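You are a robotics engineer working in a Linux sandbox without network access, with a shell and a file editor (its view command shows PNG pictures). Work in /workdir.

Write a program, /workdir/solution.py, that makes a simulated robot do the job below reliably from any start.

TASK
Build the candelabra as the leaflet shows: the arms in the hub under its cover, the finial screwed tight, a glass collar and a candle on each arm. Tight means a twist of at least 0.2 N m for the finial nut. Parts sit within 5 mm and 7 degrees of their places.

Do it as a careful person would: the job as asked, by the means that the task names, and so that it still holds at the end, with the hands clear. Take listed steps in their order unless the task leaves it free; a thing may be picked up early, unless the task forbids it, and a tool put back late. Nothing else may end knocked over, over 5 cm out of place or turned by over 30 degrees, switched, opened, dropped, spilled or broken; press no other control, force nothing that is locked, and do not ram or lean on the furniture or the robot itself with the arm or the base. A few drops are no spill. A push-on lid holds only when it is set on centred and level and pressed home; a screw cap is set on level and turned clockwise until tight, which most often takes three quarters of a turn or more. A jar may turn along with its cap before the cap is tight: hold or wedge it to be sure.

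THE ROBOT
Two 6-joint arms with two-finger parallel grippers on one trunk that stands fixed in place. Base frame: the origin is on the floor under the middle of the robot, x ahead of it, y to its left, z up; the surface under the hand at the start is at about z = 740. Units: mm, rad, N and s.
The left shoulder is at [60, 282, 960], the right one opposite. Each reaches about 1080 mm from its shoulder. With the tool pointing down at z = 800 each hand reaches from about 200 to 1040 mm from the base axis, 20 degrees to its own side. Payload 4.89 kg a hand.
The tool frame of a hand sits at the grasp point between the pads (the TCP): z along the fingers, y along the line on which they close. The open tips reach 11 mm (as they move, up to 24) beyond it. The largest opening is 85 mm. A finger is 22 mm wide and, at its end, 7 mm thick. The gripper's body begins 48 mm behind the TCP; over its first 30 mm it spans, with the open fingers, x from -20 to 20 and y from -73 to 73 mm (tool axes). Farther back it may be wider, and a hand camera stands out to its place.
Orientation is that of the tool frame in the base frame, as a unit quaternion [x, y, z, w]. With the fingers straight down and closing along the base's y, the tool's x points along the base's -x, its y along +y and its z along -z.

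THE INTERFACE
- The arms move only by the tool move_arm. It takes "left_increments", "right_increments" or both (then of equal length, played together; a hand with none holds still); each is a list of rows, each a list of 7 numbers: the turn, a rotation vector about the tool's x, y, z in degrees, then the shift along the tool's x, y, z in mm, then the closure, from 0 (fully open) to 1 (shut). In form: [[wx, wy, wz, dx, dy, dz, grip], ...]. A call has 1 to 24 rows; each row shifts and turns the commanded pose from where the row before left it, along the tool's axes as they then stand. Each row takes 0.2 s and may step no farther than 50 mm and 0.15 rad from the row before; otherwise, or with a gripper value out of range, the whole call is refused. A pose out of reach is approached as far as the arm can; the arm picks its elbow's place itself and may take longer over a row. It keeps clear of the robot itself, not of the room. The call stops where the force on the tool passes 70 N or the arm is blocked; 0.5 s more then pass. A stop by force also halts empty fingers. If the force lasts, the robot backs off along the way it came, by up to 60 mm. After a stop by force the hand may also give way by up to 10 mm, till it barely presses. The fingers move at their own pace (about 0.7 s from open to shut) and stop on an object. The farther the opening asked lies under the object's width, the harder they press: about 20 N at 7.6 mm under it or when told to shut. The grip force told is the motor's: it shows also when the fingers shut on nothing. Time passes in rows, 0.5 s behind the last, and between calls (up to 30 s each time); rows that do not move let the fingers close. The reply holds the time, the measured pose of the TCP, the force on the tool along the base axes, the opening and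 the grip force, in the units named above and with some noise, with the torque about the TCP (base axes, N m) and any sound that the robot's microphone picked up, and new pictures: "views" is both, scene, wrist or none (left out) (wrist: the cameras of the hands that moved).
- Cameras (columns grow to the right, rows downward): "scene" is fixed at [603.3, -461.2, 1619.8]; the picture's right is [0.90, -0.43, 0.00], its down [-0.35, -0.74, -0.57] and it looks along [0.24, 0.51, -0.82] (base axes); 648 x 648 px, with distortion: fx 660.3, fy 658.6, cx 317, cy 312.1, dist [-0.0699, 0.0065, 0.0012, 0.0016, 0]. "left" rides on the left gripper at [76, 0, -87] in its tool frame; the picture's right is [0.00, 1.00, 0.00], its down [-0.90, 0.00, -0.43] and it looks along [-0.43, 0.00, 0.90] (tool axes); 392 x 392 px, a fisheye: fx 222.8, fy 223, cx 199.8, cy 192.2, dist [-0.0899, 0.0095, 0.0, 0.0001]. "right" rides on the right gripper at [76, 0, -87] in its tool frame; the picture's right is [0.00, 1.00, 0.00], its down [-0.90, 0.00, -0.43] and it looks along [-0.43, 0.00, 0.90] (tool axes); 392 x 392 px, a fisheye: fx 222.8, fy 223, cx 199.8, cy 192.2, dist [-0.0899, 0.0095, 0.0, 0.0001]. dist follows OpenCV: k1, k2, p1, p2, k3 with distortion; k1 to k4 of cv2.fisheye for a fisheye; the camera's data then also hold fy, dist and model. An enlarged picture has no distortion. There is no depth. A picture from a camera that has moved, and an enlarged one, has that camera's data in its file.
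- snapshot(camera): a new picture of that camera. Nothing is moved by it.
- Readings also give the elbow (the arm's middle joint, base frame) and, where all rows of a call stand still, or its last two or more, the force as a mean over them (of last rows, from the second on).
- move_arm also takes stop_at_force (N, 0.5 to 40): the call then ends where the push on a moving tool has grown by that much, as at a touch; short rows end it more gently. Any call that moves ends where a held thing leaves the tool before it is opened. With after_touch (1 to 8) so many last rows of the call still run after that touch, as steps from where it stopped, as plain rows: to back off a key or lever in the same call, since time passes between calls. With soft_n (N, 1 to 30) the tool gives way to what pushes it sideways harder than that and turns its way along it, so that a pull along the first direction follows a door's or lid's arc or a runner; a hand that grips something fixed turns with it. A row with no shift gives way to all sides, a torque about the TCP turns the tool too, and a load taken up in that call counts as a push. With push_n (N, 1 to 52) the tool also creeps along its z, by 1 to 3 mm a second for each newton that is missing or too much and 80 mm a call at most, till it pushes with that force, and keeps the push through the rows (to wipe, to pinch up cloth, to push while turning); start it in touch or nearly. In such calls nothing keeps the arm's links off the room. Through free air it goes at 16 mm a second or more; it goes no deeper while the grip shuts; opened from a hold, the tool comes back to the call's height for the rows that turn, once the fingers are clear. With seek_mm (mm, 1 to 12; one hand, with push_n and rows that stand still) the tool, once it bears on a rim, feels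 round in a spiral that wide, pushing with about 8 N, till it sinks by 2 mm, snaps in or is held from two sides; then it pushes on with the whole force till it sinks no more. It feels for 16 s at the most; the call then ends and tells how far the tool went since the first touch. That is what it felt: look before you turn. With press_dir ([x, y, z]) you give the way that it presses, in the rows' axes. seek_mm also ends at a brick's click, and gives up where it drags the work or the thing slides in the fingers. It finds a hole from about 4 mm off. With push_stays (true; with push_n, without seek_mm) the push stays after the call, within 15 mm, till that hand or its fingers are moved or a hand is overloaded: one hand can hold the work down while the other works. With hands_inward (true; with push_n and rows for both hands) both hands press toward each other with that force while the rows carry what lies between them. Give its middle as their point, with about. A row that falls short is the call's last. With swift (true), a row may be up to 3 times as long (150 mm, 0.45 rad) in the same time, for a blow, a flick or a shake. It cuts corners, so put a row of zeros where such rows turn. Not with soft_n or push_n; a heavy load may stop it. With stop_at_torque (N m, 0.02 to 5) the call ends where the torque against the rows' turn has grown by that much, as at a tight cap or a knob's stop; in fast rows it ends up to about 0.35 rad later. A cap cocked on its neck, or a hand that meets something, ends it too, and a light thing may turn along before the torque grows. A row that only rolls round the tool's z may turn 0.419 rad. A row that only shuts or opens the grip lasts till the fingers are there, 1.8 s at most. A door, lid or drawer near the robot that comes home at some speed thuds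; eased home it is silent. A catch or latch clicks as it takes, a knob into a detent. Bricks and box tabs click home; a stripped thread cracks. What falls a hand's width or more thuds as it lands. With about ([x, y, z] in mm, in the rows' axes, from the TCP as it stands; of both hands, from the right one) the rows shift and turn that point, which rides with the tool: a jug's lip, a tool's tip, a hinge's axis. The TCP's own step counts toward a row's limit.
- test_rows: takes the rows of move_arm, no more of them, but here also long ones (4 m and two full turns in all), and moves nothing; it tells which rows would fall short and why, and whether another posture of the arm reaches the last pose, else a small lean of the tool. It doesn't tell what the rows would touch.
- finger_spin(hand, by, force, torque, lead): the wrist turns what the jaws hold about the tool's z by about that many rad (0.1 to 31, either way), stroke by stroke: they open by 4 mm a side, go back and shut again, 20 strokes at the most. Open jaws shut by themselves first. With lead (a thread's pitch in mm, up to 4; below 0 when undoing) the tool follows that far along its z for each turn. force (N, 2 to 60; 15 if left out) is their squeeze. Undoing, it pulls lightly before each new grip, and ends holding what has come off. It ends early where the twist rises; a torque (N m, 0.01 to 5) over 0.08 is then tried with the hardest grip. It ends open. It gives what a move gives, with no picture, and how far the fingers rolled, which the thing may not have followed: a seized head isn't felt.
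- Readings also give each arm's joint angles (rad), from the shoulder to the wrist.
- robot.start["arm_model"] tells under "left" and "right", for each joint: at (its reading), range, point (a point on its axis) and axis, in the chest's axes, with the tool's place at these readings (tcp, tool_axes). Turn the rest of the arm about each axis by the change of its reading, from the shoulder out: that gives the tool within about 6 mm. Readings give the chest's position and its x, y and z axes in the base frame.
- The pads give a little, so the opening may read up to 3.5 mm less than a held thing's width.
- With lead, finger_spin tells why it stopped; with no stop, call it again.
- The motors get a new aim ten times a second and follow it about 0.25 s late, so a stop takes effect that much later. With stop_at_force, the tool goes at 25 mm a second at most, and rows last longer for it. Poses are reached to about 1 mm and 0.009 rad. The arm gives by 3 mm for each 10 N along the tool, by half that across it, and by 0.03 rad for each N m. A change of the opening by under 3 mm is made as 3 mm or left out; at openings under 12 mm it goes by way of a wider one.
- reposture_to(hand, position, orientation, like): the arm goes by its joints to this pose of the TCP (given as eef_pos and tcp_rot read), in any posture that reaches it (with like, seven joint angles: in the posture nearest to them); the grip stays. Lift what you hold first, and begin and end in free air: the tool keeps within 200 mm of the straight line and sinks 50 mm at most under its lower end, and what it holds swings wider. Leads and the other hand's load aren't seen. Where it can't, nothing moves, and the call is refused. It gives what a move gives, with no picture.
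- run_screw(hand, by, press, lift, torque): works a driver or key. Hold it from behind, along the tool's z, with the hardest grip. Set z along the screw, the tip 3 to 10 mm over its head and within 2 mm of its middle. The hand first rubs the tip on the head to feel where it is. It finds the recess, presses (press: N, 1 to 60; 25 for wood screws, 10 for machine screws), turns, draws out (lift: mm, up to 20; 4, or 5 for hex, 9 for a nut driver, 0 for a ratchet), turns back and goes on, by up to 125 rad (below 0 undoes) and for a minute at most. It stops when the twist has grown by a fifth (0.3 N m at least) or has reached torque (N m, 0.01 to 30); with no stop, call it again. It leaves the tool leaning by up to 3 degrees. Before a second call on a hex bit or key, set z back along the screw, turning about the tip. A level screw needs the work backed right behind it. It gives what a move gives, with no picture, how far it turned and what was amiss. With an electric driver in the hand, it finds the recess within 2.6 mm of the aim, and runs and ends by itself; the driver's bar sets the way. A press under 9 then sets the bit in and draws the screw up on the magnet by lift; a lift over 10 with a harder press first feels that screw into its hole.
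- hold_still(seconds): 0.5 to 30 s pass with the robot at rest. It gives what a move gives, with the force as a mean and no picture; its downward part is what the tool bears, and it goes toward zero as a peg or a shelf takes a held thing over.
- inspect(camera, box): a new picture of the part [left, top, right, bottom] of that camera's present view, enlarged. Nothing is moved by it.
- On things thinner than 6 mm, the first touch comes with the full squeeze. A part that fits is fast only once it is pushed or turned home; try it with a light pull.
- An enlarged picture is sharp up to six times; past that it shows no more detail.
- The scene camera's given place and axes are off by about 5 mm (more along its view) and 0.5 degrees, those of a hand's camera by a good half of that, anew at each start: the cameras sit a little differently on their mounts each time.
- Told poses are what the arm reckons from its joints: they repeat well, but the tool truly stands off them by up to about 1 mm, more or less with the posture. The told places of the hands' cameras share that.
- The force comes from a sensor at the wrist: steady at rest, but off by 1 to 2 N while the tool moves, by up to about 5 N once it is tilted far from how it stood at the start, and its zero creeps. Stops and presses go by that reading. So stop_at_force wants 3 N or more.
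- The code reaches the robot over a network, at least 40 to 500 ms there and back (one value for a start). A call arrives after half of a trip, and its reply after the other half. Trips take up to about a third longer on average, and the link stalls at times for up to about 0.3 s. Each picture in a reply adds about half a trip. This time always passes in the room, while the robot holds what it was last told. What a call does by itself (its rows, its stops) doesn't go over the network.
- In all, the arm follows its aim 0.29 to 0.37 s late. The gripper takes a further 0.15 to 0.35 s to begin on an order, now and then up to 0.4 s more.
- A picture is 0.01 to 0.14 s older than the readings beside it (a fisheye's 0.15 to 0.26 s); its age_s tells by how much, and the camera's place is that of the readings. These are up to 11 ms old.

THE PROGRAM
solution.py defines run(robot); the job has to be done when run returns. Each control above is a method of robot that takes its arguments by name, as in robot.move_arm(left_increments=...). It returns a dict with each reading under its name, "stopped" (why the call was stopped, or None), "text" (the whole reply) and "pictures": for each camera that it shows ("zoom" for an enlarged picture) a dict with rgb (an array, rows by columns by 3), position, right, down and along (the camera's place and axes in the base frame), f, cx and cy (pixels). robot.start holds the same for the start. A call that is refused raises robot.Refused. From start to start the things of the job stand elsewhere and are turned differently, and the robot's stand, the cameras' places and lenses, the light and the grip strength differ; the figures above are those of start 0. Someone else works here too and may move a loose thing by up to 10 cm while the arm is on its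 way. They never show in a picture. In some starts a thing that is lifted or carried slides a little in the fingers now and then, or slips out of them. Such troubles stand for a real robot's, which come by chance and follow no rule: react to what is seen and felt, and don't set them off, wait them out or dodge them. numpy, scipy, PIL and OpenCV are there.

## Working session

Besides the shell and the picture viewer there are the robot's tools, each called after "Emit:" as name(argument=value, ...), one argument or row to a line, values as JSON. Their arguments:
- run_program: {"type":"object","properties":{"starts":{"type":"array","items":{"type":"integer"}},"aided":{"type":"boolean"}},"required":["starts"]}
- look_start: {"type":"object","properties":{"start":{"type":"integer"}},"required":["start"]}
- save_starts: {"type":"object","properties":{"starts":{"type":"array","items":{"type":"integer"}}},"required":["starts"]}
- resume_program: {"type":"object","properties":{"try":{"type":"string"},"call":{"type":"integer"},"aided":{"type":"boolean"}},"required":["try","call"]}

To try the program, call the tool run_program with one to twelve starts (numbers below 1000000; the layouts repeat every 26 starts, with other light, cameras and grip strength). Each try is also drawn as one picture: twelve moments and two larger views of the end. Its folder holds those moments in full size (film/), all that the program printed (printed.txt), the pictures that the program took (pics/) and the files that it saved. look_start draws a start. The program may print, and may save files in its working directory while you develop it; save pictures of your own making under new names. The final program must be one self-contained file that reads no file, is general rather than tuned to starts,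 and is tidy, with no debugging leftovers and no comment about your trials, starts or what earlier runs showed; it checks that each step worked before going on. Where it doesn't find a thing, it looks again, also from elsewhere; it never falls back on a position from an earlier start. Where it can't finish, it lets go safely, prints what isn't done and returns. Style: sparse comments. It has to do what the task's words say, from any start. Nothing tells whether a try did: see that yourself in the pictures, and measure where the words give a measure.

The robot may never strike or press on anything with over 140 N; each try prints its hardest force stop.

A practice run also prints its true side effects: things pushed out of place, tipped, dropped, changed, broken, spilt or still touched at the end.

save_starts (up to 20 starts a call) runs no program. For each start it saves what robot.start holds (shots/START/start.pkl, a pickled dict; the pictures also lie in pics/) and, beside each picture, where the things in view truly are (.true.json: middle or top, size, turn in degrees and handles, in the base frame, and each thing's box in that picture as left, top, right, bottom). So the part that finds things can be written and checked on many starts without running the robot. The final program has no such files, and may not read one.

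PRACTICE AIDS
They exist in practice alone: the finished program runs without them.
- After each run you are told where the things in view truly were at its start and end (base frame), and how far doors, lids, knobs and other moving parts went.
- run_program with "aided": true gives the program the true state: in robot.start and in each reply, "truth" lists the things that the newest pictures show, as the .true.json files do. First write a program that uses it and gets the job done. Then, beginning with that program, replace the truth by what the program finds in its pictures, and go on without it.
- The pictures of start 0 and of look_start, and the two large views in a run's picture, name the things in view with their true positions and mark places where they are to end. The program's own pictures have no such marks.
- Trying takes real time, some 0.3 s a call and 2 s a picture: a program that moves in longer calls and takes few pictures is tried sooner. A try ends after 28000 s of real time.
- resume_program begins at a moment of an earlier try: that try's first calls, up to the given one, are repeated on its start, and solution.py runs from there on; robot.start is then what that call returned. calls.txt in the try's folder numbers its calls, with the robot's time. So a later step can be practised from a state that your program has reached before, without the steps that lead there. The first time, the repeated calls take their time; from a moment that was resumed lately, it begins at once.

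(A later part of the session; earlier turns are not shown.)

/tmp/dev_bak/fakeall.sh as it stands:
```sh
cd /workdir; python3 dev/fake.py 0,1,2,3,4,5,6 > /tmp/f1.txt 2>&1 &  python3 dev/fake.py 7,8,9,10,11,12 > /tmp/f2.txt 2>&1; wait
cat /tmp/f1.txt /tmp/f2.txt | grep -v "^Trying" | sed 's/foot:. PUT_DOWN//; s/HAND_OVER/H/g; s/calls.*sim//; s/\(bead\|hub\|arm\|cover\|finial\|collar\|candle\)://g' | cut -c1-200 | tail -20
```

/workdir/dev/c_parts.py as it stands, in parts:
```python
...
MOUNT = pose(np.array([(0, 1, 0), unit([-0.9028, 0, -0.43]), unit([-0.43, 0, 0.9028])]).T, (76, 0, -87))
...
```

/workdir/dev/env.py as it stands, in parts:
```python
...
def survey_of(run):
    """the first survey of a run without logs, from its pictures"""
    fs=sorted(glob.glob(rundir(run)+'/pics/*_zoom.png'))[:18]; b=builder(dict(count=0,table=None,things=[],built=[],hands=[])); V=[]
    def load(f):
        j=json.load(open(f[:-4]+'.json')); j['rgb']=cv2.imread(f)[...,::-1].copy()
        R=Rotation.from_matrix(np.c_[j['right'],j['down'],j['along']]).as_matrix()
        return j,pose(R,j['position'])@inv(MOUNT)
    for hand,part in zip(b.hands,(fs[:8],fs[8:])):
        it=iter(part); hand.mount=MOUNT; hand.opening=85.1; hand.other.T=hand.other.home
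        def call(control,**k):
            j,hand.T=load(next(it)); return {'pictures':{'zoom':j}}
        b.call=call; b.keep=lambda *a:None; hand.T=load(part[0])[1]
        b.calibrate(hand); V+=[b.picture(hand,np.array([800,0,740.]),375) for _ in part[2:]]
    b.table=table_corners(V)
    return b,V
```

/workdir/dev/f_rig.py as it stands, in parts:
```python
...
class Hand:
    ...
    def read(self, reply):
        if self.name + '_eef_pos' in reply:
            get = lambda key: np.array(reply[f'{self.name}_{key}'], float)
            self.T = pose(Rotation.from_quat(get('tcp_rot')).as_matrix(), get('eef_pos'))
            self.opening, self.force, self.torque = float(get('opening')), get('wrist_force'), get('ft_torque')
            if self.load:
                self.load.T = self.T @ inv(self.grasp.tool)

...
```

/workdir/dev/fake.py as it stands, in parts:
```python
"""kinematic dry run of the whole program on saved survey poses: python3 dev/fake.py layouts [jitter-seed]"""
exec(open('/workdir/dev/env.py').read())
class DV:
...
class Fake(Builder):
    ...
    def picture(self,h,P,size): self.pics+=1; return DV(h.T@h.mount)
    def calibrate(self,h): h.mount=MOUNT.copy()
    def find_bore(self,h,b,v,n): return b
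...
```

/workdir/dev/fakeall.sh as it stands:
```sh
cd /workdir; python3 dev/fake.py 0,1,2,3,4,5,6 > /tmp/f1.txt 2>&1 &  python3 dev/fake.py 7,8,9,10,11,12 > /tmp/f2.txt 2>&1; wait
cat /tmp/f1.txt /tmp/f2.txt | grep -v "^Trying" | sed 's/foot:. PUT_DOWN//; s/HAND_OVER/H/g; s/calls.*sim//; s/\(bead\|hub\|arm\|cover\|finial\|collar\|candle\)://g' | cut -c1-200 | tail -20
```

```bash
cd /workdir; cat dev/e_search.py; cat dev/z_debug.py; cat dev/build.py
```

```text
# ---------------------------------------------------------------- finding things

CELL, LAYER, BINS, PLANE, PROBES = 3.0, 5.0, 8, 760.0, 20
BOARDS, GLASS = ('rack', 'tray'), ('bead', 'cover', 'collar')
FIXTURES = BOARDS + ('leaflet',)
STOCK = (['leaflet'], ['rack', 'tray'], ['foot'], ['collar'] * 3 + ['cover', 'bead'], ['hub'], ['candle'] * 3,
         ['arm'] * 3, ['finial'])
ROOM = np.array([(480.0, -800.0), (1200.0, 950.0)])


class Relief:
    """A view's edges as they fall on a level plane, one map for each direction of edge."""

    def __init__(self, view):
        self.eye = view.eye
        rays = view.rays(lattice([0, view.size[0]], [0, view.size[1]]))
        corners = view.eye[:2] + rays[:, :2] * (PLANE - view.eye[2]) / np.minimum(rays[:, 2:], -0.02)
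        self.low = np.clip(corners.min(0), ROOM[0], ROOM[1] - 30)
        self.count = np.maximum((np.minimum(corners.max(0), ROOM[1]) - self.low) / CELL, 10).astype(int)
        P = lattice(*[a + np.arange(2 * n) * CELL / 2 for a, n in zip(self.low, self.count)], [PLANE])
        P = P.reshape(*2 * self.count, 3)
        uv, depth = view.project(P)
        uv, blur = uv.astype(np.float32), 0.2 * CELL * view.f / np.median(depth)
        image = cv2.GaussianBlur(view.image, (0, 0), blur)
        image = cv2.remap(image, uv, None, cv2.INTER_LINEAR, borderMode=cv2.BORDER_REPLICATE)
        tensor = edge_tensor(image)
        energy = norm(tensor) + 1e-12
        seen = view.shows(P[::2, ::2].reshape(-1, 3)).reshape(self.count).astype(np.uint8)
        seen = cv2.erode(seen, np.ones((3, 3), np.uint8)).astype(np.float32)
        strength = edge_strength(np.sqrt(energy), view.faint + 0.01) * cv2.remap(view.kept, uv, None, cv2.INTER_LINEAR)
        self.maps = np.zeros((BINS + 1, *self.count + 2), np.int16)
        for k, a in enumerate(np.arange(BINS) * 2 * np.pi / BINS):
            edge = strength * np.maximum(tensor @ np.float32([-np.cos(a), np.sin(a)]) / energy, 0) ** 2
            edge = cv2.GaussianBlur(cv2.dilate(edge, np.ones((3, 3), np.uint8)), (0, 0), 1.0)[::2, ::2] * seen
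            self.maps[k, 1:-1, 1:-1] = 60 * (edge - 0.8 * cv2.GaussianBlur(edge, (0, 0), 4) * seen)
        self.maps[BINS, 1:-1, 1:-1] = 60 * cv2.GaussianBlur(seen, (0, 0), 4)

    def layer(self, xs, ys, z, which):
        scale = (self.eye[2] - PLANE) / max(self.eye[2] - z, 20)
        i, j = [np.clip(np.round((e + (v - e) * scale - low) / CELL).astype(int) + 1, 0, n + 1)
                for v, e, low, n in zip((xs, ys), self.eye, self.low, self.count)]
        return self.maps[which].take(i, -2).take(j, -1)


def sweep_tile(shape, reliefs, low, count, ground):
    heights = ground - ((shape.skin - shape.middle) @ shape.rests[:, 2].T).min(0)
    margin = int(shape.reach / CELL) + 2
    xs, ys = [a + np.arange(-margin, n + margin + 1) * CELL for a, n in zip(low, count)]
    total = np.zeros((len(heights), 3, count[0] * len(ys)), np.int16)
    cover = np.zeros(count)
    for relief in reliefs:
        seen = relief.layer(xs[margin:-margin - 1], ys[margin:-margin - 1], PLANE, BINS) / 60
        if seen.mean() < 0.1:
            continue
        cover += seen
        sight = unit(relief.eye - [*(low + count * CELL / 2), PLANE])
        P, N = np.einsum('tij,tkpj->ktpi', shape.rests, [shape.glimpse(d) for d in sight @ shape.rests])
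        tiers, tier = np.unique(np.round((P[..., 2] + heights[:, None]) / LAYER), return_inverse=True)
        volume = np.array([relief.layer(xs, ys, z, slice(BINS)) for z in tiers * LAYER])
        i, j = np.moveaxis(np.round(P[..., :2] / CELL).astype(int) + margin, -1, 0)
        turn = np.round(heading(N) * BINS / 180).astype(int) % BINS
        first = np.ravel_multi_index((tier.reshape(i.shape), turn, i, j), volume.shape)
        windows = np.lib.stride_tricks.sliding_window_view(volume.ravel(), total.shape[2])
        for row, index in zip(total, first):
            row += windows[index.reshape(3, -1)].sum(1, dtype=np.int16)
    total = total.reshape(len(heights), 3, count[0], -1)[..., :count[1]] / np.float32(60 * PROBES * (cover + 0.7))
    total, odds, found = np.prod(np.maximum(total, 0) + 0.02, 1), shape.likelihood(shape.rests), []
    for odd in np.unique(odds):
        kind = np.flatnonzero(odds == odd)
        score, best = odd * np.cbrt(total[kind].max(0)) - 0.02, kind[total[kind].argmax(0)]
        for i, j in np.argwhere((score == ndimage.maximum_filter(score, 5)) & (score > 0.03)):
            R, middle = shape.rests[best[i, j]], [xs[i + margin], ys[j + margin], heights[best[i, j]]]
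            found.append((score[i, j], pose(R, middle - R @ shape.middle)))
    return found


def sweep(shape, views, low, high, ground=TABLE + 5):
    """Scores and rough poses of the shape at rest with its middle between the corners."""
    reliefs = [view.relief for view in views]
    low, span = np.asarray(low, float), np.subtract(high, low)
    tiles = np.ceil(span / 150)
    count = np.ceil(span / tiles / CELL).astype(int)
    return [hit for tile in lattice(*map(np.arange, tiles))
            for hit in sweep_tile(shape, reliefs, low + tile * count * CELL, count, ground)]


class Thing:
    def __init__(self, shape, T):
        self.shape, self.name, self.T = shape, shape.name, T
        self.score, self.lost, self.seat = 0.0, False, None

    @property
    def middle(self):
        return apply(self.T, self.shape.middle)

    @property
    def skin(self):
        return apply(self.T, self.shape.skin)

    def distance(self, P):
        return self.shape.distance(apply(inv(self.T), P))

    def near(self, others, gap=0.0):
        middle, reach = self.middle, self.shape.reach + gap
        return [o for o in others if o is not self and norm(o.middle - middle) < o.shape.reach + reach]

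    def intrudes(self, others, depth):
        for other in self.near(others):
            gaps = other.distance(self.skin)
            if gaps.min() < -depth or (other.name not in BOARDS and np.mean(gaps < 2) > 0.2):
                return True
        return False


class Group:
    """Things that are fitted as one shape, in the frame of the base."""

    def __init__(self, things):
        self.things, self.middle = things, np.mean([thing.middle for thing in things], 0)

    def edges(self, eye, spacing):
        found = []
        for thing in self.things:
            P, N, weight, outline = thing.shape.edges(apply(inv(thing.T), eye), spacing)
            P, N, seen = apply(thing.T, P), N @ thing.T[:3, :3].T, np.ones(len(P), bool)
            for other in thing.near(self.things, 200):
                seen &= ~other.shape.covers(apply(inv(other.T), eye), apply(inv(other.T), P))
            found.append((P[seen], N[seen], weight[seen], outline[seen]))
        return [np.concatenate(column) for column in zip(*found)]

    def zone(self, P):
        return np.zeros(len(P), int)


def colours(views, P):
    """The logarithm of the colour at the points in each view, NaN where it doesn't show them."""
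    found = np.full((len(views), len(P), 3), np.nan)
    for row, view in zip(found, views):
        seen = view.shows(P)
        u, v = np.round(view.project(P[seen])[0]).astype(int).T
        row[seen] = np.log(view.rgb[v, u] + 10.0)
    return found


def table_corners(views):
    xs, ys = np.arange(520, 960, 3.0), np.arange(*ROOM[:, 1], 3.0)
    c = np.ma.masked_invalid(colours(views, lattice(xs, ys, [TABLE]))).mean(0).filled(0).reshape(len(xs), len(ys), 3)
    red, warmth = c[..., 0], c[..., 0] - c[..., 2]
    inner = np.ix_(xs > 640, np.abs(ys - 100) < 400)
    wood = (warmth > np.percentile(warmth[inner], 75) - 0.3) & (red > np.median(red[inner]) - 0.4)
    runs, _ = ndimage.label(ndimage.binary_closing(wood.mean(0) > 0.2, np.ones(9)))
    across = runs == np.bincount(runs)[1:].argmax() + 1
    return np.array([(xs[wood[:, across].mean(1) > 0.25][0], ys[across][0]), (1040, ys[across][-1])])


def without(views, things, table=None, fixtures=False):
    """Copies of the views with the edges of known things rubbed out."""
    rubbed = []
    for view in views:
        dots = []
        for thing in things:
            rim, skin = view.edges(thing.shape, thing.T)[0], thing.skin
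            if thing.name in BOARDS:
                plate = np.abs(apply(inv(thing.T), rim)).max(1) > 118
                rim, skin = (rim, skin[skin[:, 2] > BOARD + 3]) if fixtures else (rim[plate], skin[:0])
            dots += [(rim, 3.0), (skin, 1.5 * thing.shape.step)]
        if table is not None:
            (x0, y0), (x1, y1) = table
            dots.append((resample([(x1, y0, TABLE), (x0, y0, TABLE), (x0, y1, TABLE), (x1, y1, TABLE)], 3.0), 5.0))
        rubbed.append(view.rubbed(dots))
    return rubbed


def facing(thing, views):
    return [v for v in views if v.shows(thing.skin[::7]).mean() > (0.3 if thing.shape.reach < 100 else 0.1)]


def glassy(thing, views):
    c = colours(views, thing.skin).reshape(-1, 3)
    c = c[np.isfinite(c[:, 0])]
    return np.mean((c[:, 2] > c[:, 1] + 0.1) & (c[:, 0] > c[:, 1] + 0.3)) if len(c) else 0.0


def rate(thing, views, width=0.7):
    thing.score = support(thing.shape, thing.T, facing(thing, views), width) * thing.shape.likelihood(thing.T)
    return thing.score


def vicinity(shape, T, views):
    """The likeliest rough poses near T, on the table or propped up on something."""
    near, steps, middle = copy.copy(shape), np.arange(-24, 25, 8), apply(T, shape.middle)[:2]
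    near.rests = Rotation.from_rotvec(np.radians(lattice(steps, steps, steps[1:-1] / 2))).as_matrix() @ T[:3, :3]
    hits = [hit for prop in (0, 5, 10, 15) for hit in sweep(near, views, middle - 15, middle + 15, TABLE + prop)]
    return [rough for _, rough in sorted(hits, key=lambda hit: -hit[0])]


def refit(shape, T, views, enough, retries):
    """The best fit from the pose, and from poses near it or near that fit for as long as it isn't good enough."""
    def starts():
        yield T
        yield from vicinity(shape, T, views)[:4]
        for k in itertools.count():
            start = (best[1], T)[k % 2]
            start = turned(start, chance.normal(0, 0.09, 3), apply(start, shape.middle))
            yield moved(start, chance.normal((0, 0, 1.5), 2.5))

    best, chance = (-1, T), np.random.default_rng(0)
    for start in itertools.islice(starts(), retries + 1):
        found = fit(shape, start, views, (3, 2, 1.4, 1, 0.7), standing() if shape.name in FIXTURES else (), 2.5)
        best = max(best, (support(shape, found, views, 0.7), found), key=lambda pair: pair[0])
        if best[0] >= enough:
            break
    return best


def candidates(shape, views, known, table, low, high, seeds=(), tries=10, barred=(), enough=0.0):
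    """Things of that shape that the views may show at rest among the known ones."""
    found, retries, hits, front = [], 16, sweep(shape, views, low, high), table[0, 0]
    if shape.name == 'arm' and low[0] < front:
        hits += sweep(shape, views, low, (front + 30, high[1]), TABLE - 12)
    for T in [*seeds, *(T for _, T in sorted(hits, key=lambda hit: -hit[0]))]:
        thing = Thing(shape, T)
        if any(other.shape is shape and norm(other.middle - thing.middle) < 25 for other in barred):
            continue
        near = facing(thing, views)
        if not near or all(Thing(shape, moved(T, dz * EZ)).intrudes(known, 7) for dz in (0, 7)):
            continue
        if (glassy(thing, near) < 0.06) if shape.name in GLASS else (glassy(thing, near) > 0.25):
            continue
        score, thing.T = refit(shape, T, near, enough, retries)
        skin = thing.skin
        over_table = (skin[:, 0] > front + 8) & (skin[:, 1] < table[1, 1] - 8)
        if TABLE - 9 < skin[over_table, 2].min(initial=np.inf) < TABLE + 35:
            found.append(thing)
        tries, retries = tries - 1, 0 if score >= enough else round(0.7 * retries)
        if tries <= 0:
            break
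    return found


def bores(bead, views):
    """Poses of the bead, either way up, with its bore at the darkest spots that the views show on it."""
    R, shape, found = attitudes_all(4), bead.shape, []
    rings = np.array([radius * level(around(45)) + BEAD_HEIGHT / 2 * EZ for radius in (1.5, 3.2, 7.5)]).reshape(-1, 3)
    for view in views:
        near = R[angle(R[:, :, 2], view.eye - bead.middle) < 62]
        red = colours([view], apply(pose(near, bead.middle), rings).reshape(-1, 3))[0, :, 0].reshape(-1, 3, 8)
        dark = np.nan_to_num(np.percentile(red[:, 2], 20, 1) - np.percentile(red[:, :2], 70, (1, 2)))
        for _ in range(2):
            best = near[dark.argmax()]
            if dark.max() > 0.05:
                found += [pose(flip, bead.middle - flip @ shape.middle) for flip in best @ rot(EX, [0, 180])]
            dark[angle(near[:, :, 2], best[:, 2]) < 20] = 0
    return [Thing(shape, fit(shape, T, views, FINE)) for T in found]


def mouth(bead, views):
    """How plainly the most direct view shows the end of the bore (chamfered on the underside), and its slant."""
    view = max(views, key=lambda view: abs(unit(view.eye - bead.middle) @ bead.T[:3, 2]))
    slant, ring = angle(view.eye - bead.middle, bead.T[:3, 2]), level(around(8))
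    P = apply(bead.T, 4.5 * ring + BEAD_HEIGHT * EZ if slant < 90 else 6.1 * ring)
    N = unit(np.cross(np.cross(EZ, ring) @ bead.T[:3, :3].T, view.eye - P))
    return np.median(match(view, P, N, 0.35)[1]) * (1 if slant < 90 else 2.5), min(slant, 180 - slant)


def holders(name, known):
    places = {('tray', 'candle'): [(x, 85, 8) for x in (-75, 0, 75)],
              ('rack', 'arm'): [(-98, y, 37.5) for y in (-80, 0, 80)]}
    return [thing.T @ pose(p=p) for thing in known for p in places.get((thing.name, name), [])]


# ================================================================ development only
import pickle, time, traceback, os
np.set_printoptions(precision=2, suppress=True, linewidth=200)
_T0 = time.time()
_NAMES = {'candelabra foot': 'foot', 'glass bead': 'bead', 'arm hub': 'hub', 'candelabra arm': 'arm', 'hub cover': 'cover',
          'glass collar': 'collar', 'finial nut': 'finial', 'short candle': 'candle'}
Rig.count, Rig.truth, Rig.clock, Rig.base_count = 0, (), 0.0, 0

def _fmt(x):
    if isinstance(x, (float, np.floating)): return f'{x:.2f}'
    if isinstance(x, np.ndarray): return '[' + ' '.join(f'{v:.2f}' for v in x.ravel()) + ']'
    if isinstance(x, (list, tuple)): return '(' + ', '.join(_fmt(v) for v in x) + ')'
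    return str(x)

def _note(self, *a):
    with open('log.txt', 'a') as f:
        f.write(f'{self.count:4d} {time.time() - _T0:5.0f}s ' + ' '.join(_fmt(x) for x in a) + '\n')

def _trace(self, control, arguments, reply):
    self.count += 1; self.last = reply
    self.clock = reply.get('time_s', self.clock)
    if reply.get('truth') and control == 'inspect': self.truth = reply['truth']
    with open('trace.txt', 'a') as f:
        a = {k: (len(v) if k.endswith('increments') else v) for k, v in arguments.items() if k != 'box'}
        h = arguments.get('hand') or arguments.get('camera') or ('left' if 'left_increments' in arguments else 'right' if 'right_increments' in arguments else None)
        f.write(f"{self.count} t={self.clock} {control} {a} " + (' '.join(f"{reply.get(h + '_' + k)}" for k in ('eef_pos', 'wrist_force', 'ft_torque', 'opening')) if h and control != 'inspect' else '') + f" {reply.get('stopped') or ''} "
                + ' | '.join(l for l in reply['text'].split('\n') if not l.startswith(('left_', 'right_', 'time_s', 'chest', 'truth')))[:300] * (control != 'inspect') + '\n')

def _state(self):
    ix = lambda t: None if t is None or t not in self.things else self.things.index(t)
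    return dict(count=self.count, clock=self.clock, table=self.table, things=[(t.name, t.T, t.score, t.lost, ix(t.seat)) for t in self.things],
                built=[ix(t) for t in self.built], hands=[(h.T, h.opening, h.mount, h.closure, ix(h.load), h.grasp and tuple(h.grasp)) for h in self.hands])

def _restore(self, s):
    self.count, self.table = s['count'], s['table']
    self.things = [Thing(self.kit[n], T) for n, T, *_ in s['things']]
    for t, (_, _, t.score, t.lost, k) in zip(self.things, s['things']):
        t.seat = None if k is None else self.things[k]
    self.built = [self.things[k] for k in s['built']]
    for h, (h.T, h.opening, h.mount, h.closure, k, g) in zip(self.hands, s['hands']):
        h.load, h.grasp = None if k is None else self.things[k], g and Grasp(*g)
    self.tried, self.attitude = [], np.eye(3)

def _keep(self, view, hand):
    with open('views.pkl', 'ab') as f:
        pickle.dump(dict(state=_state(self), hand=hand.name, f=view.f, cx=view.centre[0], cy=view.centre[1], camera=view.camera,
                         truth=self.truth, jpg=cv2.imencode('.webp', view.rgb, [cv2.IMWRITE_WEBP_QUALITY, 101])[1] if KEEP_RGB else None), f)

def _checkpoint(self, tag='step', **extra):
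    pickle.dump(dict(_state(self), start=self.first, extra=extra, tag=tag), open(f'state_{self.count}.pkl', 'wb'))
    self.note('CHECKPOINT', tag, len(self.built), 't=', self.clock)
    self.extra = extra
    if STOP(self, tag): raise SystemExit

def _compare(self, thing):
    c = [t for t in self.truth if _NAMES.get(t['name']) == thing.name]
    if c:
        t = min(c, key=lambda t: norm(thing.middle - t['centre']))
        self.note('   truth', thing.name, 'at', thing.middle, 'err', thing.middle - t['centre'], 'tilt', angle(thing.T[:3, 2], EZ), t['tilt'], 'yaw', heading(thing.T[:3, 0]), t['yaw'])

def _halt(self, trouble):
    self.troubles = getattr(self, 'troubles', 0) + 1
    _checkpoint(self, 'trouble')
    if self.troubles > MAX_TROUBLES: raise SystemExit

Rig.note, Rig.trace, Rig.keep, Rig.checkpoint, Rig.compare, Rig.halt = _note, _trace, _keep, _checkpoint, _compare, _halt
RESUME, MAX_TROUBLES, KEEP_RGB, EXPERIMENT = None, 99, False, None
STOP = lambda self, tag: False

class _Start:
    def __init__(self, robot, start): self.__dict__.update(robot=robot, start=start)
    def __getattr__(self, k): return getattr(self.robot, k)

def run(robot):
    b = None
    try:
        if RESUME:
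            s = pickle.load(open(RESUME, 'rb'))
            b = Builder(_Start(robot, s['start'])); b.first = s['start']; _restore(b, s)
            for h in b.hands: h.read(robot.start)
            if EXPERIMENT: EXPERIMENT(b, s['extra'])
            else: b.assemble()
        else:
            b = Builder(robot)
            b.first = {k: v for k, v in robot.start.items() if k not in ('pictures', 'truth')}
            b.first['pictures'] = {k: {a: x for a, x in p.items() if a != 'rgb'} for k, p in robot.start['pictures'].items()}
            EXPERIMENT(b, {}) if EXPERIMENT else b.build()
        b.clear_off(); print('BUILT', len(b.built), f'{time.time() - _T0:.0f}s')
    except SystemExit:
        print('halted at', len(b.built), f'{time.time() - _T0:.0f}s')
    except Trouble as e:
        b.clear_off(); print('GAVE UP', len(b.built), e)
    except Exception:
        print(traceback.format_exc()[-1200:])
"""build.py final | build.py [python statements appended to the dev build] ; @file appends a file"""
import sys,glob,re
src=''.join(open(f).read() for f in sorted(glob.glob('/workdir/dev/[a-j]_*.py')))
if sys.argv[1:]==['final']:
    src=''.join(l for l in src.splitlines(True) if not l.rstrip().endswith('#D'))
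else:
    src+=open('/workdir/dev/z_debug.py').read()+'\n'+'\n'.join(open(a[1:]).read() if a[0]=='@' else a for a in sys.argv[1:])+'\n'
compile(src,'solution.py','exec')
open('/workdir/solution.py','w').write(src)
print(len(src.splitlines()),'lines')
```

```bash
cd /workdir; python3 - <<'E'
import re
s=open('dev/fake.py').read()
s=s.replace("def calibrate(self,h): h.mount=MOUNT.copy()","def calibrate(self,h,tool): h.mount=MOUNT.copy(); return True")
open('dev/fake.py','w').write(s)
s=open('dev/env.py').read()
s=s.replace("b.calibrate(hand); V+=","b.travel=lambda *a:None; b.rest=lambda *a:None; b.calibrate(hand,hand.T); V+=")
open('dev/env.py','w').write(s)
E
time sh dev/fakeall.sh
```

```text
0 ok 14 14s  681  l l l l H l H r r H l r r r r r
1 ok 14 16s  701  l l l l l H r r H r r r l r r
2 ok 14 21s  725  l H l l l H l H r r H l r r r r r
3 ok 14 17s  699  l l l l H l H l r H l r r r r r
4 ok 14 16s  749  l l l H l H l H r r H l r r r r r
5 ok 14 21s  772  l H l l H l H l H r r H <finial1/2 x674 z925> r r r r r r
6 ok 14 13s  655  l l l l l <arm1/2 x654 z958> l r H l r r r r l
7 ok 14 13s  627  l l l l l r r H r r r r r r
8 ok 14 31s  741  l l l l H l H r r H r r r r r r
9 ok 14 14s  658  l l l l l H <arm2/2 x611 z948> r r H r r r r r r
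10 ok 14 18s  660  l l l l l H r r H r r r r r r
11 ok 14 15s  654  l l l l l r r H l r r r r r
12 ok 14 14s  704  l l l l H l H r r H r r r r r r
real	2m0.028s
user	3m42.957s
sys	0m1.496s
```

```bash
cd /workdir; python3 dev/build.py "MAX_TROUBLES=8"
```

```text
2299 lines
```

Emit:
run_program(
  starts=[13,21,40,41,42,43,44,45,46,48,49,50],
  aided=true,
)

```text
start 13: the program ran to its end; ended at 1193 s after 550 calls; force stops 0; side effects: none; picture: runs/030_start13/film.png
truly, at the start (base frame, mm): candelabra foot middle [896.0, 114.0, 821.0], turned 173.0 degrees; glass bead middle [721.0, 417.0, 771.0], turned -50.0 degrees; hub cover middle [698.0, -40.0, 759.0], turned -52.0 degrees; arm hub middle [857.0, 393.0, 769.0], turned -179.0 degrees; candelabra arm middle [697.0, 541.0, 777.0], turned -85.0 degrees; glass collar middle [731.0, -287.0, 755.0], turned 119.0 degrees; short candle middle [895.0, -80.0, 795.0], turned -90.0 degrees; candelabra arm middle [803.0, 502.0, 771.0], turned -119.0 degrees; glass collar middle [810.0, -155.0, 758.0], turned -90.0 degrees; short candle middle [895.0, -155.0, 795.0], turned -90.0 degrees; candelabra arm middle [1012.0, 526.0, 753.0], turned 106.0 degrees; glass collar middle [810.0, -240.0, 758.0], turned -90.0 degrees; short candle middle [895.0, -230.0, 795.0], turned -90.0 degrees; finial nut middle [799.0, -4.0, 750.0], turned 113.0 degrees; parts board middle [825.0, 429.0, 754.0], turned -85.0 degrees; parts board middle [810.0, -155.0, 752.0], turned -90.0 degrees
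truly, at the end (base frame, mm): candelabra foot middle [685.0, 169.0, 821.0], turned 159.0 degrees; glass bead middle [686.0, 169.0, 803.0], turned -65.0 degrees; hub cover middle [685.0, 169.0, 878.0], turned 24.0 degrees; arm hub middle [686.0, 169.0, 847.0], turned 153.0 degrees; candelabra arm middle [752.0, 172.0, 861.0], turned 2.0 degrees; glass collar middle [785.0, 173.0, 874.0], turned -102.0 degrees; short candle middle [630.0, 253.0, 917.0], turned -86.0 degrees; candelabra arm middle [649.0, 224.0, 861.0], turned 124.0 degrees; glass collar middle [640.0, 81.0, 874.0], turned -72.0 degrees; short candle middle [786.0, 173.0, 917.0], turned -72.0 degrees; candelabra arm middle [656.0, 111.0, 861.0], turned -117.0 degrees; glass collar middle [631.0, 252.0, 874.0], turned -72.0 degrees; short candle middle [639.0, 79.0, 917.0], turned -64.0 degrees; finial nut middle [685.0, 169.0, 910.0], turned 56.0 degrees; parts board middle [825.0, 429.0, 754.0], turned -85.0 degrees
BUILT 14 1727s

start 21: the program ran to its end; ended at 1120 s after 511 calls; force stops 0; side effects: none; picture: runs/030_start21/film.png
truly, at the start (base frame, mm): candelabra foot middle [884.0, 90.0, 821.0], turned 83.0 degrees; glass bead middle [700.0, 368.0, 771.0], turned 44.0 degrees; hub cover middle [657.0, -86.0, 759.0], turned 16.0 degrees; arm hub middle [880.0, 320.0, 769.0], turned 51.0 degrees; candelabra arm middle [718.0, 499.0, 777.0], turned 24.0 degrees; glass collar middle [721.0, -282.0, 757.0], turned -27.0 degrees; short candle middle [862.0, -57.0, 795.0], turned -81.0 degrees; candelabra arm middle [828.0, 471.0, 784.0], turned -104.0 degrees; glass collar middle [790.0, -145.0, 758.0], turned -81.0 degrees; short candle middle [874.0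, -131.0, 795.0], turned -81.0 degrees; candelabra arm middle [922.0, 402.0, 777.0], turned -174.0 degrees; glass collar middle [814.0, -223.0, 758.0], turned 134.0 degrees; short candle middle [886.0, -205.0, 795.0], turned -81.0 degrees; finial nut middle [787.0, -48.0, 761.0], turned -53.0 degrees; parts board middle [790.0, -145.0, 752.0], turned -81.0 degrees; parts board middle [815.0, 421.0, 754.0], turned -104.0 degrees
truly, at the end (base frame, mm): candelabra foot middle [691.0, 130.0, 821.0], turned 98.0 degrees; glass bead middle [691.0, 130.0, 803.0], turned 29.0 degrees; hub cover middle [691.0, 130.0, 878.0], turned 31.0 degrees; arm hub middle [691.0, 130.0, 847.0], turned 28.0 degrees; candelabra arm middle [757.0, 128.0, 861.0], turned -2.0 degrees; glass collar middle [791.0, 127.0, 874.0], turned 31.0 degrees; short candle middle [792.0, 127.0, 917.0], turned -62.0 degrees; candelabra arm middle [660.0, 188.0, 861.0], turned 118.0 degrees; glass collar middle [644.0, 218.0, 874.0], turned -53.0 degrees; short candle middle [643.0, 219.0, 917.0], turned -92.0 degrees; candelabra arm middle [656.0, 74.0, 861.0], turned -122.0 degrees; glass collar middle [638.0, 45.0, 874.0], turned 161.0 degrees; short candle middle [638.0, 45.0, 917.0], turned -62.0 degrees; finial nut middle [691.0, 130.0, 910.0], turned -156.0 degrees; parts board middle [815.0, 421.0, 754.0], turned -104.0 degrees
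BUILT 14 1437s

start 40: the program ran to its end; ended at 1336 s after 584 calls; force stops 0; side effects: none; picture: runs/030_start40/film.png
truly, at the start (base frame, mm): candelabra foot middle [870.0, 96.0, 821.0], turned -139.0 degrees; glass bead middle [896.0, 506.0, 771.0], turned 170.0 degrees; hub cover middle [658.0, -220.0, 759.0], turned 20.0 degrees; arm hub middle [883.0, 311.0, 767.0], turned -105.0 degrees; candelabra arm middle [727.0, 474.0, 784.0], turned -83.0 degrees; glass collar middle [776.0, -68.0, 758.0], turned -91.0 degrees; short candle middle [861.0, -79.0, 795.0], turned -91.0 degrees; candelabra arm middle [806.0, 484.0, 784.0], turned -83.0 degrees; glass collar middle [775.0, -153.0, 758.0], turned -91.0 degrees; short candle middle [860.0, -154.0, 795.0], turned -91.0 degrees; candelabra arm middle [620.0, 412.0, 750.0], turned -25.0 degrees; glass collar middle [774.0, -238.0, 758.0], turned -91.0 degrees; short candle middle [859.0, -229.0, 795.0], turned -91.0 degrees; finial nut middle [958.0, -249.0, 753.0], turned 133.0 degrees; parts board middle [775.0, -153.0, 752.0], turned -91.0 degrees; parts board middle [812.0, 433.0, 754.0], turned -83.0 degrees
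truly, at the end (base frame, mm): candelabra foot middle [687.0, 120.0, 821.0], turned -138.0 degrees; glass bead middle [687.0, 121.0, 803.0], turned 125.0 degrees; hub cover middle [687.0, 120.0, 878.0], turned 50.0 degrees; arm hub middle [687.0, 120.0, 847.0], turned -91.0 degrees; candelabra arm middle [753.0, 118.0, 861.0], turned -2.0 degrees; glass collar middle [635.0, 34.0, 874.0], turned -78.0 degrees; short candle middle [635.0, 33.0, 917.0], turned -75.0 degrees; candelabra arm middle [655.0, 178.0, 861.0], turned 119.0 degrees; glass collar middle [787.0, 116.0, 874.0], turned -62.0 degrees; short candle middle [638.0, 208.0, 917.0], turned -101.0 degrees; candelabra arm middle [653.0, 64.0, 861.0], turned -121.0 degrees; glass collar middle [639.0, 207.0, 874.0], turned -65.0 degrees; short candle middle [788.0, 116.0, 917.0], turned -63.0 degrees; finial nut middle [687.0, 120.0, 910.0], turned -133.0 degrees; parts board middle [812.0, 433.0, 754.0], turned -83.0 degrees
Trying again, as the fingers did not close well on the collar.
BUILT 14 1917s

start 41: the program ran to its end; ended at 1246 s after 581 calls; force stops 0; side effects: none; picture: runs/030_start41/film.png
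truly, at the start (base frame, mm): candelabra foot middle [884.0, 165.0, 821.0], turned 114.0 degrees; glass bead middle [677.0, 340.0, 764.0], turned -109.0 degrees; hub cover middle [671.0, -12.0, 756.0], turned -85.0 degrees; arm hub middle [857.0, 369.0, 766.0], turned 156.0 degrees; candelabra arm middle [648.0, 485.0, 758.0], turned -62.0 degrees; glass collar middle [788.0, 25.0, 755.0], turned 39.0 degrees; short candle middle [895.0, -30.0, 795.0], turned -90.0 degrees; candelabra arm middle [781.0, 545.0, 784.0], turned -80.0 degrees; glass collar middle [785.0, -112.0, 758.0], turned -176.0 degrees; short candle middle [895.0, -105.0, 795.0], turned -90.0 degrees; candelabra arm middle [961.0, 585.0, 753.0], turned 122.0 degrees; glass collar middle [810.0, -190.0, 758.0], turned -90.0 degrees; short candle middle [895.0, -180.0, 795.0], turned -90.0 degrees; finial nut middle [961.0, -221.0, 753.0], turned 119.0 degrees
truly, at the end (base frame, mm): candelabra foot middle [686.0, 170.0, 821.0], turned 130.0 degrees; glass bead middle [687.0, 170.0, 803.0], turned -109.0 degrees; hub cover middle [686.0, 169.0, 878.0], turned -71.0 degrees; arm hub middle [687.0, 170.0, 847.0], turned 151.0 degrees; candelabra arm middle [653.0, 226.0, 861.0], turned 121.0 degrees; glass collar middle [636.0, 255.0, 874.0], turned 57.0 degrees; short candle middle [788.0, 171.0, 917.0], turned -74.0 degrees; candelabra arm middle [753.0, 171.0, 861.0], turned 1.0 degrees; glass collar middle [787.0, 171.0, 874.0], turned -145.0 degrees; short candle middle [635.0, 256.0, 917.0], turned -14.0 degrees; candelabra arm middle [655.0, 112.0, 861.0], turned -119.0 degrees; glass collar middle [639.0, 82.0, 874.0], turned -59.0 degrees; short candle middle [638.0, 80.0, 917.0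], turned -51.0 degrees; finial nut middle [686.0, 170.0, 910.0], turned 13.0 degrees; parts board middle [790.0, 495.0, 754.0], turned -80.0 degrees
Trying again, as the fingers did not close well on the finial.
BUILT 14 1686s

start 42: the program ran to its end; ended at 1390 s after 575 calls; force stops 0; side effects: none; picture: runs/030_start42/film.png
truly, at the start (base frame, mm): candelabra foot middle [878.0, 111.0, 821.0], turned -140.0 degrees; glass bead middle [776.0, 246.0, 764.0], turned -19.0 degrees; hub cover middle [713.0, -62.0, 759.0], turned 135.0 degrees; arm hub middle [877.0, 297.0, 769.0], turned -131.0 degrees; candelabra arm middle [655.0, 459.0, 756.0], turned 140.0 degrees; glass collar middle [828.0, -51.0, 758.0], turned -27.0 degrees; short candle middle [906.0, -76.0, 795.0], turned -91.0 degrees; candelabra arm middle [798.0, 450.0, 761.0], turned 110.0 degrees; glass collar middle [819.0, -150.0, 758.0], turned -91.0 degrees; short candle middle [904.0, -151.0, 795.0], turned -91.0 degrees; candelabra arm middle [976.0, 572.0, 753.0], turned -34.0 degrees; glass collar middle [837.0, -257.0, 758.0], turned 4.0 degrees; short candle middle [903.0, -226.0, 795.0], turned -91.0 degrees; finial nut middle [663.0, -236.0, 753.0], turned -10.0 degrees
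truly, at the end (base frame, mm): candelabra foot middle [690.0, 100.0, 821.0], turned -125.0 degrees; glass bead middle [690.0, 100.0, 803.0], turned 6.0 degrees; hub cover middle [690.0, 100.0, 878.0], turned 150.0 degrees; arm hub middle [690.0, 100.0, 847.0], turned -89.0 degrees; candelabra arm middle [756.0, 101.0, 861.0], turned 1.0 degrees; glass collar middle [638.0, 186.0, 874.0], turned -12.0 degrees; short candle middle [641.0, 13.0, 917.0], turned -104.0 degrees; candelabra arm middle [656.0, 157.0, 861.0], turned 121.0 degrees; glass collar middle [789.0, 101.0, 874.0], turned -105.0 degrees; short candle middle [638.0, 187.0, 917.0], turned -59.0 degrees; candelabra arm middle [658.0, 43.0, 861.0], turned -120.0 degrees; glass collar middle [640.0, 13.0, 874.0], turned 34.0 degrees; short candle middle [791.0, 101.0, 917.0], turned -46.0 degrees; finial nut middle [690.0, 100.0, 910.0], turned -74.0 degrees; parts board middle [818.0, 414.0, 754.0], turned -92.0 degrees
BUILT 14 1919s

start 43: the program ran to its end; ended at 1250 s after 558 calls; force stops 0; side effects: none; picture: runs/030_start43/film.png
truly, at the start (base frame, mm): candelabra foot middle [857.0, 57.0, 821.0], turned -43.0 degrees; glass bead middle [955.0, 422.0, 763.0], turned 109.0 degrees; hub cover middle [737.0, -77.0, 759.0], turned 89.0 degrees; arm hub middle [890.0, 289.0, 769.0], turned -131.0 degrees; candelabra arm middle [625.0, 454.0, 750.0], turned -18.0 degrees; glass collar middle [679.0, -272.0, 758.0], turned -48.0 degrees; short candle middle [885.0, -132.0, 795.0], turned -102.0 degrees; candelabra arm middle [810.0, 416.0, 784.0], turned -90.0 degrees; glass collar middle [801.0, -194.0, 758.0], turned -29.0 degrees; short candle middle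 [870.0, -205.0, 795.0], turned -102.0 degrees; candelabra arm middle [756.0, 199.0, 753.0], turned 156.0 degrees; glass collar middle [778.0, -297.0, 758.0], turned -44.0 degrees; short candle middle [855.0, -279.0, 795.0], turned -102.0 degrees; finial nut middle [733.0, -157.0, 761.0], turned -25.0 degrees; parts board middle [810.0, 365.0, 754.0], turned -90.0 degrees; parts board middle [787.0, -188.0, 752.0], turned -102.0 degrees
truly, at the end (base frame, mm): candelabra foot middle [689.0, 50.0, 821.0], turned -57.0 degrees; glass bead middle [689.0, 50.0, 803.0], turned 64.0 degrees; hub cover middle [688.0, 50.0, 878.0], turned 104.0 degrees; arm hub middle [689.0, 50.0, 847.0], turned 150.0 degrees; candelabra arm middle [655.0, 107.0, 861.0], turned 120.0 degrees; glass collar middle [788.0, 52.0, 874.0], turned 12.0 degrees; short candle middle [639.0, -38.0, 917.0], turned -90.0 degrees; candelabra arm middle [755.0, 51.0, 861.0], turned 1.0 degrees; glass collar middle [639.0, -37.0, 874.0], turned -14.0 degrees; short candle middle [637.0, 137.0, 917.0], turned -74.0 degrees; candelabra arm middle [657.0, -7.0, 861.0], turned -120.0 degrees; glass collar middle [638.0, 137.0, 874.0], turned -13.0 degrees; short candle middle [790.0, 52.0, 917.0], turned -112.0 degrees; finial nut middle [689.0, 50.0, 910.0], turned 167.0 degrees; parts board middle [810.0, 365.0, 754.0], turned -90.0 degrees
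BUILT 14 1708s

start 44: the program ran to its end; ended at 1274 s after 541 calls; force stops 0; side effects: none; picture: runs/030_start44/film.png
truly, at the start (base frame, mm): candelabra foot middle [869.0, -32.0, 821.0], turned 111.0 degrees; glass bead middle [958.0, 337.0, 763.0], turned -77.0 degrees; hub cover middle [671.0, -308.0, 759.0], turned -56.0 degrees; arm hub middle [925.0, 201.0, 767.0], turned -42.0 degrees; candelabra arm middle [706.0, 193.0, 756.0], turned -43.0 degrees; glass collar middle [964.0, -333.0, 750.0], turned -17.0 degrees; short candle middle [866.0, -193.0, 795.0], turned -84.0 degrees; candelabra arm middle [728.0, 355.0, 761.0], turned -102.0 degrees; glass collar middle [789.0, -276.0, 758.0], turned -84.0 degrees; short candle middle [874.0, -267.0, 795.0], turned -84.0 degrees; candelabra arm middle [886.0, 377.0, 784.0], turned -92.0 degrees; glass collar middle [798.0, -361.0, 758.0], turned -84.0 degrees; short candle middle [882.0, -342.0, 795.0], turned -84.0 degrees; finial nut middle [737.0, -374.0, 761.0], turned 155.0 degrees; parts board middle [789.0, -276.0, 752.0], turned -84.0 degrees; parts board middle [805.0, 328.0, 754.0], turned -92.0 degrees
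truly, at the end (base frame, mm): candelabra foot middle [686.0, -50.0, 821.0], turned 127.0 degrees; glass bead middle [686.0, -50.0, 803.0], turned -107.0 degrees; hub cover middle [686.0, -51.0, 878.0], turned -41.0 degrees; arm hub middle [686.0, -50.0, 847.0], turned -87.0 degrees; candelabra arm middle [650.0, 5.0, 861.0], turned 124.0 degrees; glass collar middle [641.0, -140.0, 874.0], turned 15.0 degrees; short candle middle [787.0, -45.0, 917.0], turned -58.0 degrees; candelabra arm middle [657.0, -109.0, 861.0], turned -117.0 degrees; glass collar middle [786.0, -45.0, 874.0], turned -66.0 degrees; short candle middle [630.0, 33.0, 917.0], turned -50.0 degrees; candelabra arm middle [752.0, -47.0, 861.0], turned 3.0 degrees; glass collar middle [631.0, 32.0, 874.0], turned -50.0 degrees; short candle middle [641.0, -141.0, 917.0], turned -66.0 degrees; finial nut middle [686.0, -50.0, 910.0], turned -136.0 degrees; parts board middle [805.0, 328.0, 754.0], turned -92.0 degrees
BUILT 14 1766s

start 45: the program ran to its end; ended at 1269 s after 533 calls; force stops 0; side effects: none; picture: runs/030_start45/film.png
truly, at the start (base frame, mm): candelabra foot middle [867.0, 251.0, 821.0], turned -118.0 degrees; glass bead middle [660.0, 428.0, 763.0], turned 126.0 degrees; hub cover middle [656.0, -143.0, 759.0], turned 101.0 degrees; arm hub middle [855.0, 483.0, 769.0], turned 76.0 degrees; candelabra arm middle [703.0, 631.0, 777.0], turned -33.0 degrees; glass collar middle [964.0, -145.0, 750.0], turned 86.0 degrees; short candle middle [874.0, -1.0, 795.0], turned -96.0 degrees; candelabra arm middle [809.0, 620.0, 777.0], turned -76.0 degrees; glass collar middle [791.0, -65.0, 758.0], turned -9.0 degrees; short candle middle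 [865.0, -76.0, 795.0], turned -96.0 degrees; candelabra arm middle [963.0, 534.0, 758.0], turned 20.0 degrees; glass collar middle [771.0, -151.0, 758.0], turned -96.0 degrees; short candle middle [857.0, -151.0, 795.0], turned -96.0 degrees; finial nut middle [643.0, 49.0, 750.0], turned 164.0 degrees; parts board middle [781.0, -67.0, 752.0], turned -96.0 degrees; parts board middle [822.0, 501.0, 754.0], turned -94.0 degrees
truly, at the end (base frame, mm): candelabra foot middle [685.0, 230.0, 821.0], turned -102.0 degrees; glass bead middle [686.0, 230.0, 803.0], turned 109.0 degrees; hub cover middle [685.0, 230.0, 878.0], turned 122.0 degrees; arm hub middle [686.0, 230.0, 847.0], turned 29.0 degrees; candelabra arm middle [752.0, 229.0, 861.0], turned -1.0 degrees; glass collar middle [635.0, 145.0, 874.0], turned 115.0 degrees; short candle middle [635.0, 143.0, 917.0], turned -96.0 degrees; candelabra arm middle [653.0, 288.0, 861.0], turned 119.0 degrees; glass collar middle [637.0, 317.0, 874.0], turned 53.0 degrees; short candle middle [636.0, 318.0, 917.0], turned -28.0 degrees; candelabra arm middle [652.0, 173.0, 861.0], turned -121.0 degrees; glass collar middle [785.0, 229.0, 874.0], turned -66.0 degrees; short candle middle [787.0, 229.0, 917.0], turned -74.0 degrees; finial nut middle [685.0, 230.0, 910.0], turned -155.0 degrees; parts board middle [822.0, 501.0, 754.0], turned -94.0 degrees
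BUILT 14 1862s

start 46: the program ran to its end; ended at 1342 s after 553 calls; force stops 0; side effects: none; picture: runs/030_start46/film.png
truly, at the start (base frame, mm): candelabra foot middle [880.0, 94.0, 821.0], turned -147.0 degrees; glass bead middle [700.0, 363.0, 771.0], turned 156.0 degrees; hub cover middle [734.0, -260.0, 759.0], turned 140.0 degrees; arm hub middle [814.0, 316.0, 769.0], turned 100.0 degrees; candelabra arm middle [707.0, 457.0, 758.0], turned -27.0 degrees; glass collar middle [705.0, -93.0, 757.0], turned -12.0 degrees; short candle middle [920.0, -95.0, 795.0], turned -96.0 degrees; candelabra arm middle [823.0, 464.0, 784.0], turned -95.0 degrees; glass collar middle [828.0, -162.0, 758.0], turned -96.0 degrees; short candle middle [913.0, -170.0, 795.0], turned -96.0 degrees; candelabra arm middle [885.0, 433.0, 761.0], turned 138.0 degrees; glass collar middle [820.0, -246.0, 758.0], turned -96.0 degrees; short candle middle [906.0, -244.0, 795.0], turned -96.0 degrees; finial nut middle [975.0, -164.0, 753.0], turned -54.0 degrees; parts board middle [828.0, -162.0, 752.0], turned -96.0 degrees
truly, at the end (base frame, mm): candelabra foot middle [687.0, 120.0, 821.0], turned -131.0 degrees; glass bead middle [687.0, 121.0, 803.0], turned 126.0 degrees; hub cover middle [687.0, 120.0, 878.0], turned 168.0 degrees; arm hub middle [687.0, 120.0, 847.0], turned 30.0 degrees; candelabra arm middle [654.0, 178.0, 861.0], turned 120.0 degrees; glass collar middle [786.0, 120.0, 874.0], turned -132.0 degrees; short candle middle [637.0, 33.0, 917.0], turned -65.0 degrees; candelabra arm middle [753.0, 120.0, 861.0], turned 0.0 degrees; glass collar middle [637.0, 34.0, 874.0], turned -81.0 degrees; short candle middle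 [636.0, 208.0, 917.0], turned -74.0 degrees; candelabra arm middle [654.0, 63.0, 861.0], turned -120.0 degrees; glass collar middle [637.0, 206.0, 874.0], turned -51.0 degrees; short candle middle [788.0, 120.0, 917.0], turned -104.0 degrees; finial nut middle [687.0, 120.0, 910.0], turned 77.0 degrees; parts board middle [821.0, 413.0, 754.0], turned -94.0 degrees
BUILT 14 1938s

start 48: the program ran to its end; ended at 1188 s after 524 calls; force stops 0; side effects: none; picture: runs/030_start48/film.png
truly, at the start (base frame, mm): candelabra foot middle [881.0, -5.0, 821.0], turned -12.0 degrees; glass bead middle [905.0, 284.0, 771.0], turned 172.0 degrees; hub cover middle [753.0, -164.0, 759.0], turned 99.0 degrees; arm hub middle [965.0, 335.0, 761.0], turned -168.0 degrees; candelabra arm middle [840.0, 235.0, 758.0], turned 71.0 degrees; glass collar middle [965.0, -206.0, 750.0], turned -148.0 degrees; short candle middle [878.0, -204.0, 795.0], turned -95.0 degrees; candelabra arm middle [777.0, 387.0, 784.0], turned -79.0 degrees; glass collar middle [786.0, -270.0, 758.0], turned -95.0 degrees; short candle middle [871.0, -278.0, 795.0], turned -95.0 degrees; candelabra arm middle [843.0, 437.0, 775.0], turned -61.0 degrees; glass collar middle [778.0, -355.0, 758.0], turned -95.0 degrees; short candle middle [864.0, -353.0, 795.0], turned -95.0 degrees; finial nut middle [651.0, -361.0, 761.0], turned 143.0 degrees; parts board middle [786.0, -270.0, 752.0], turned -95.0 degrees
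truly, at the end (base frame, mm): candelabra foot middle [685.0, 30.0, 821.0], turned 4.0 degrees; glass bead middle [685.0, 30.0, 803.0], turned 158.0 degrees; hub cover middle [685.0, 29.0, 878.0], turned 114.0 degrees; arm hub middle [686.0, 30.0, 847.0], turned 151.0 degrees; candelabra arm middle [653.0, -27.0, 861.0], turned -119.0 degrees; glass collar middle [637.0, -56.0, 874.0], turned -161.0 degrees; short candle middle [636.0, -58.0, 917.0], turned -79.0 degrees; candelabra arm middle [752.0, 31.0, 861.0], turned 0.0 degrees; glass collar middle [634.0, 115.0, 874.0], turned -65.0 degrees; short candle middle [634.0, 117.0, 917.0], turned -65.0 degrees; candelabra arm middle [652.0, 87.0, 861.0], turned 121.0 degrees; glass collar middle [785.0, 31.0, 874.0], turned -64.0 degrees; short candle middle [787.0, 31.0, 917.0], turned -74.0 degrees; finial nut middle [685.0, 30.0, 910.0], turned -52.0 degrees; parts board middle [787.0, 337.0, 754.0], turned -79.0 degrees
BUILT 14 1728s

start 49: the program ran to its end; ended at 1363 s after 549 calls; force stops 0; side effects: none; picture: runs/030_start49/film.png
truly, at the start (base frame, mm): candelabra foot middle [834.0, 114.0, 821.0], turned 125.0 degrees; glass bead middle [957.0, 521.0, 763.0], turned 24.0 degrees; hub cover middle [707.0, -289.0, 756.0], turned -32.0 degrees; arm hub middle [932.0, 285.0, 767.0], turned 140.0 degrees; candelabra arm middle [771.0, 333.0, 761.0], turned 29.0 degrees; glass collar middle [704.0, -112.0, 758.0], turned 75.0 degrees; short candle middle [895.0, -80.0, 795.0], turned -90.0 degrees; candelabra arm middle [796.0, 426.0, 761.0], turned 41.0 degrees; glass collar middle [810.0, -155.0, 758.0], turned -90.0 degrees; short candle middle [895.0, -155.0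, 795.0], turned -90.0 degrees; candelabra arm middle [890.0, 466.0, 784.0], turned -90.0 degrees; glass collar middle [823.0, -259.0, 758.0], turned 116.0 degrees; short candle middle [895.0, -230.0, 795.0], turned -90.0 degrees; finial nut middle [960.0, -156.0, 753.0], turned 132.0 degrees; parts board middle [810.0, 415.0, 754.0], turned -90.0 degrees; parts board middle [810.0, -155.0, 752.0], turned -90.0 degrees
truly, at the end (base frame, mm): candelabra foot middle [685.0, 101.0, 821.0], turned 111.0 degrees; glass bead middle [685.0, 101.0, 803.0], turned -22.0 degrees; hub cover middle [685.0, 101.0, 878.0], turned -3.0 degrees; arm hub middle [686.0, 101.0, 847.0], turned 152.0 degrees; candelabra arm middle [650.0, 156.0, 861.0], turned 122.0 degrees; glass collar middle [785.0, 105.0, 874.0], turned 92.0 degrees; short candle middle [631.0, 186.0, 917.0], turned -55.0 degrees; candelabra arm middle [655.0, 42.0, 861.0], turned -118.0 degrees; glass collar middle [633.0, 185.0, 874.0], turned -53.0 degrees; short candle middle [786.0, 105.0, 917.0], turned -87.0 degrees; candelabra arm middle [752.0, 104.0, 861.0], turned 2.0 degrees; glass collar middle [640.0, 12.0, 874.0], turned 134.0 degrees; short candle middle [639.0, 11.0, 917.0], turned -73.0 degrees; finial nut middle [685.0, 101.0, 910.0], turned -153.0 degrees; parts board middle [810.0, 415.0, 754.0], turned -90.0 degrees
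BUILT 14 1996s

start 50: the program ran to its end; ended at 1427 s after 549 calls; force stops 0; side effects: none; picture: runs/030_start50/film.png
truly, at the start (base frame, mm): candelabra foot middle [852.0, 206.0, 821.0], turned 94.0 degrees; glass bead middle [659.0, 453.0, 763.0], turned -163.0 degrees; hub cover middle [674.0, -175.0, 758.0], turned 142.0 degrees; arm hub middle [803.0, 398.0, 769.0], turned -1.0 degrees; candelabra arm middle [715.0, 595.0, 777.0], turned -147.0 degrees; glass collar middle [723.0, -8.0, 758.0], turned -54.0 degrees; short candle middle [898.0, -36.0, 795.0], turned -93.0 degrees; candelabra arm middle [817.0, 536.0, 784.0], turned -84.0 degrees; glass collar middle [809.0, -106.0, 758.0], turned -93.0 degrees; short candle middle [894.0, -110.0, 795.0], turned -93.0 degrees; candelabra arm middle [942.0, 542.0, 756.0], turned -20.0 degrees; glass collar middle [804.0, -190.0, 758.0], turned -93.0 degrees; short candle middle [889.0, -185.0, 795.0], turned -93.0 degrees; finial nut middle [939.0, -243.0, 753.0], turned -76.0 degrees; parts board middle [822.0, 484.0, 754.0], turned -84.0 degrees; parts board middle [809.0, -106.0, 752.0], turned -93.0 degrees
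truly, at the end (base frame, mm): candelabra foot middle [688.0, 201.0, 821.0], turned 78.0 degrees; glass bead middle [689.0, 201.0, 803.0], turned -178.0 degrees; hub cover middle [688.0, 200.0, 878.0], turned 68.0 degrees; arm hub middle [689.0, 201.0, 847.0], turned 32.0 degrees; candelabra arm middle [653.0, 256.0, 861.0], turned 123.0 degrees; glass collar middle [788.0, 205.0, 874.0], turned -36.0 degrees; short candle middle [641.0, 112.0, 917.0], turned -74.0 degrees; candelabra arm middle [755.0, 203.0, 861.0], turned 2.0 degrees; glass collar middle [642.0, 113.0, 874.0], turned -76.0 degrees; short candle middle [634.0, 285.0, 917.0], turned -46.0 degrees; candelabra arm middle [658.0, 143.0, 861.0], turned -118.0 degrees; glass collar middle [634.0, 284.0, 874.0], turned -46.0 degrees; short candle middle [789.0, 205.0, 917.0], turned -136.0 degrees; finial nut middle [688.0, 201.0, 910.0], turned -122.0 degrees; parts board middle [822.0, 485.0, 754.0], turned -84.0 degrees
Trying again, as the fingers met something on the way to the hub.
BUILT 14 1882s
```

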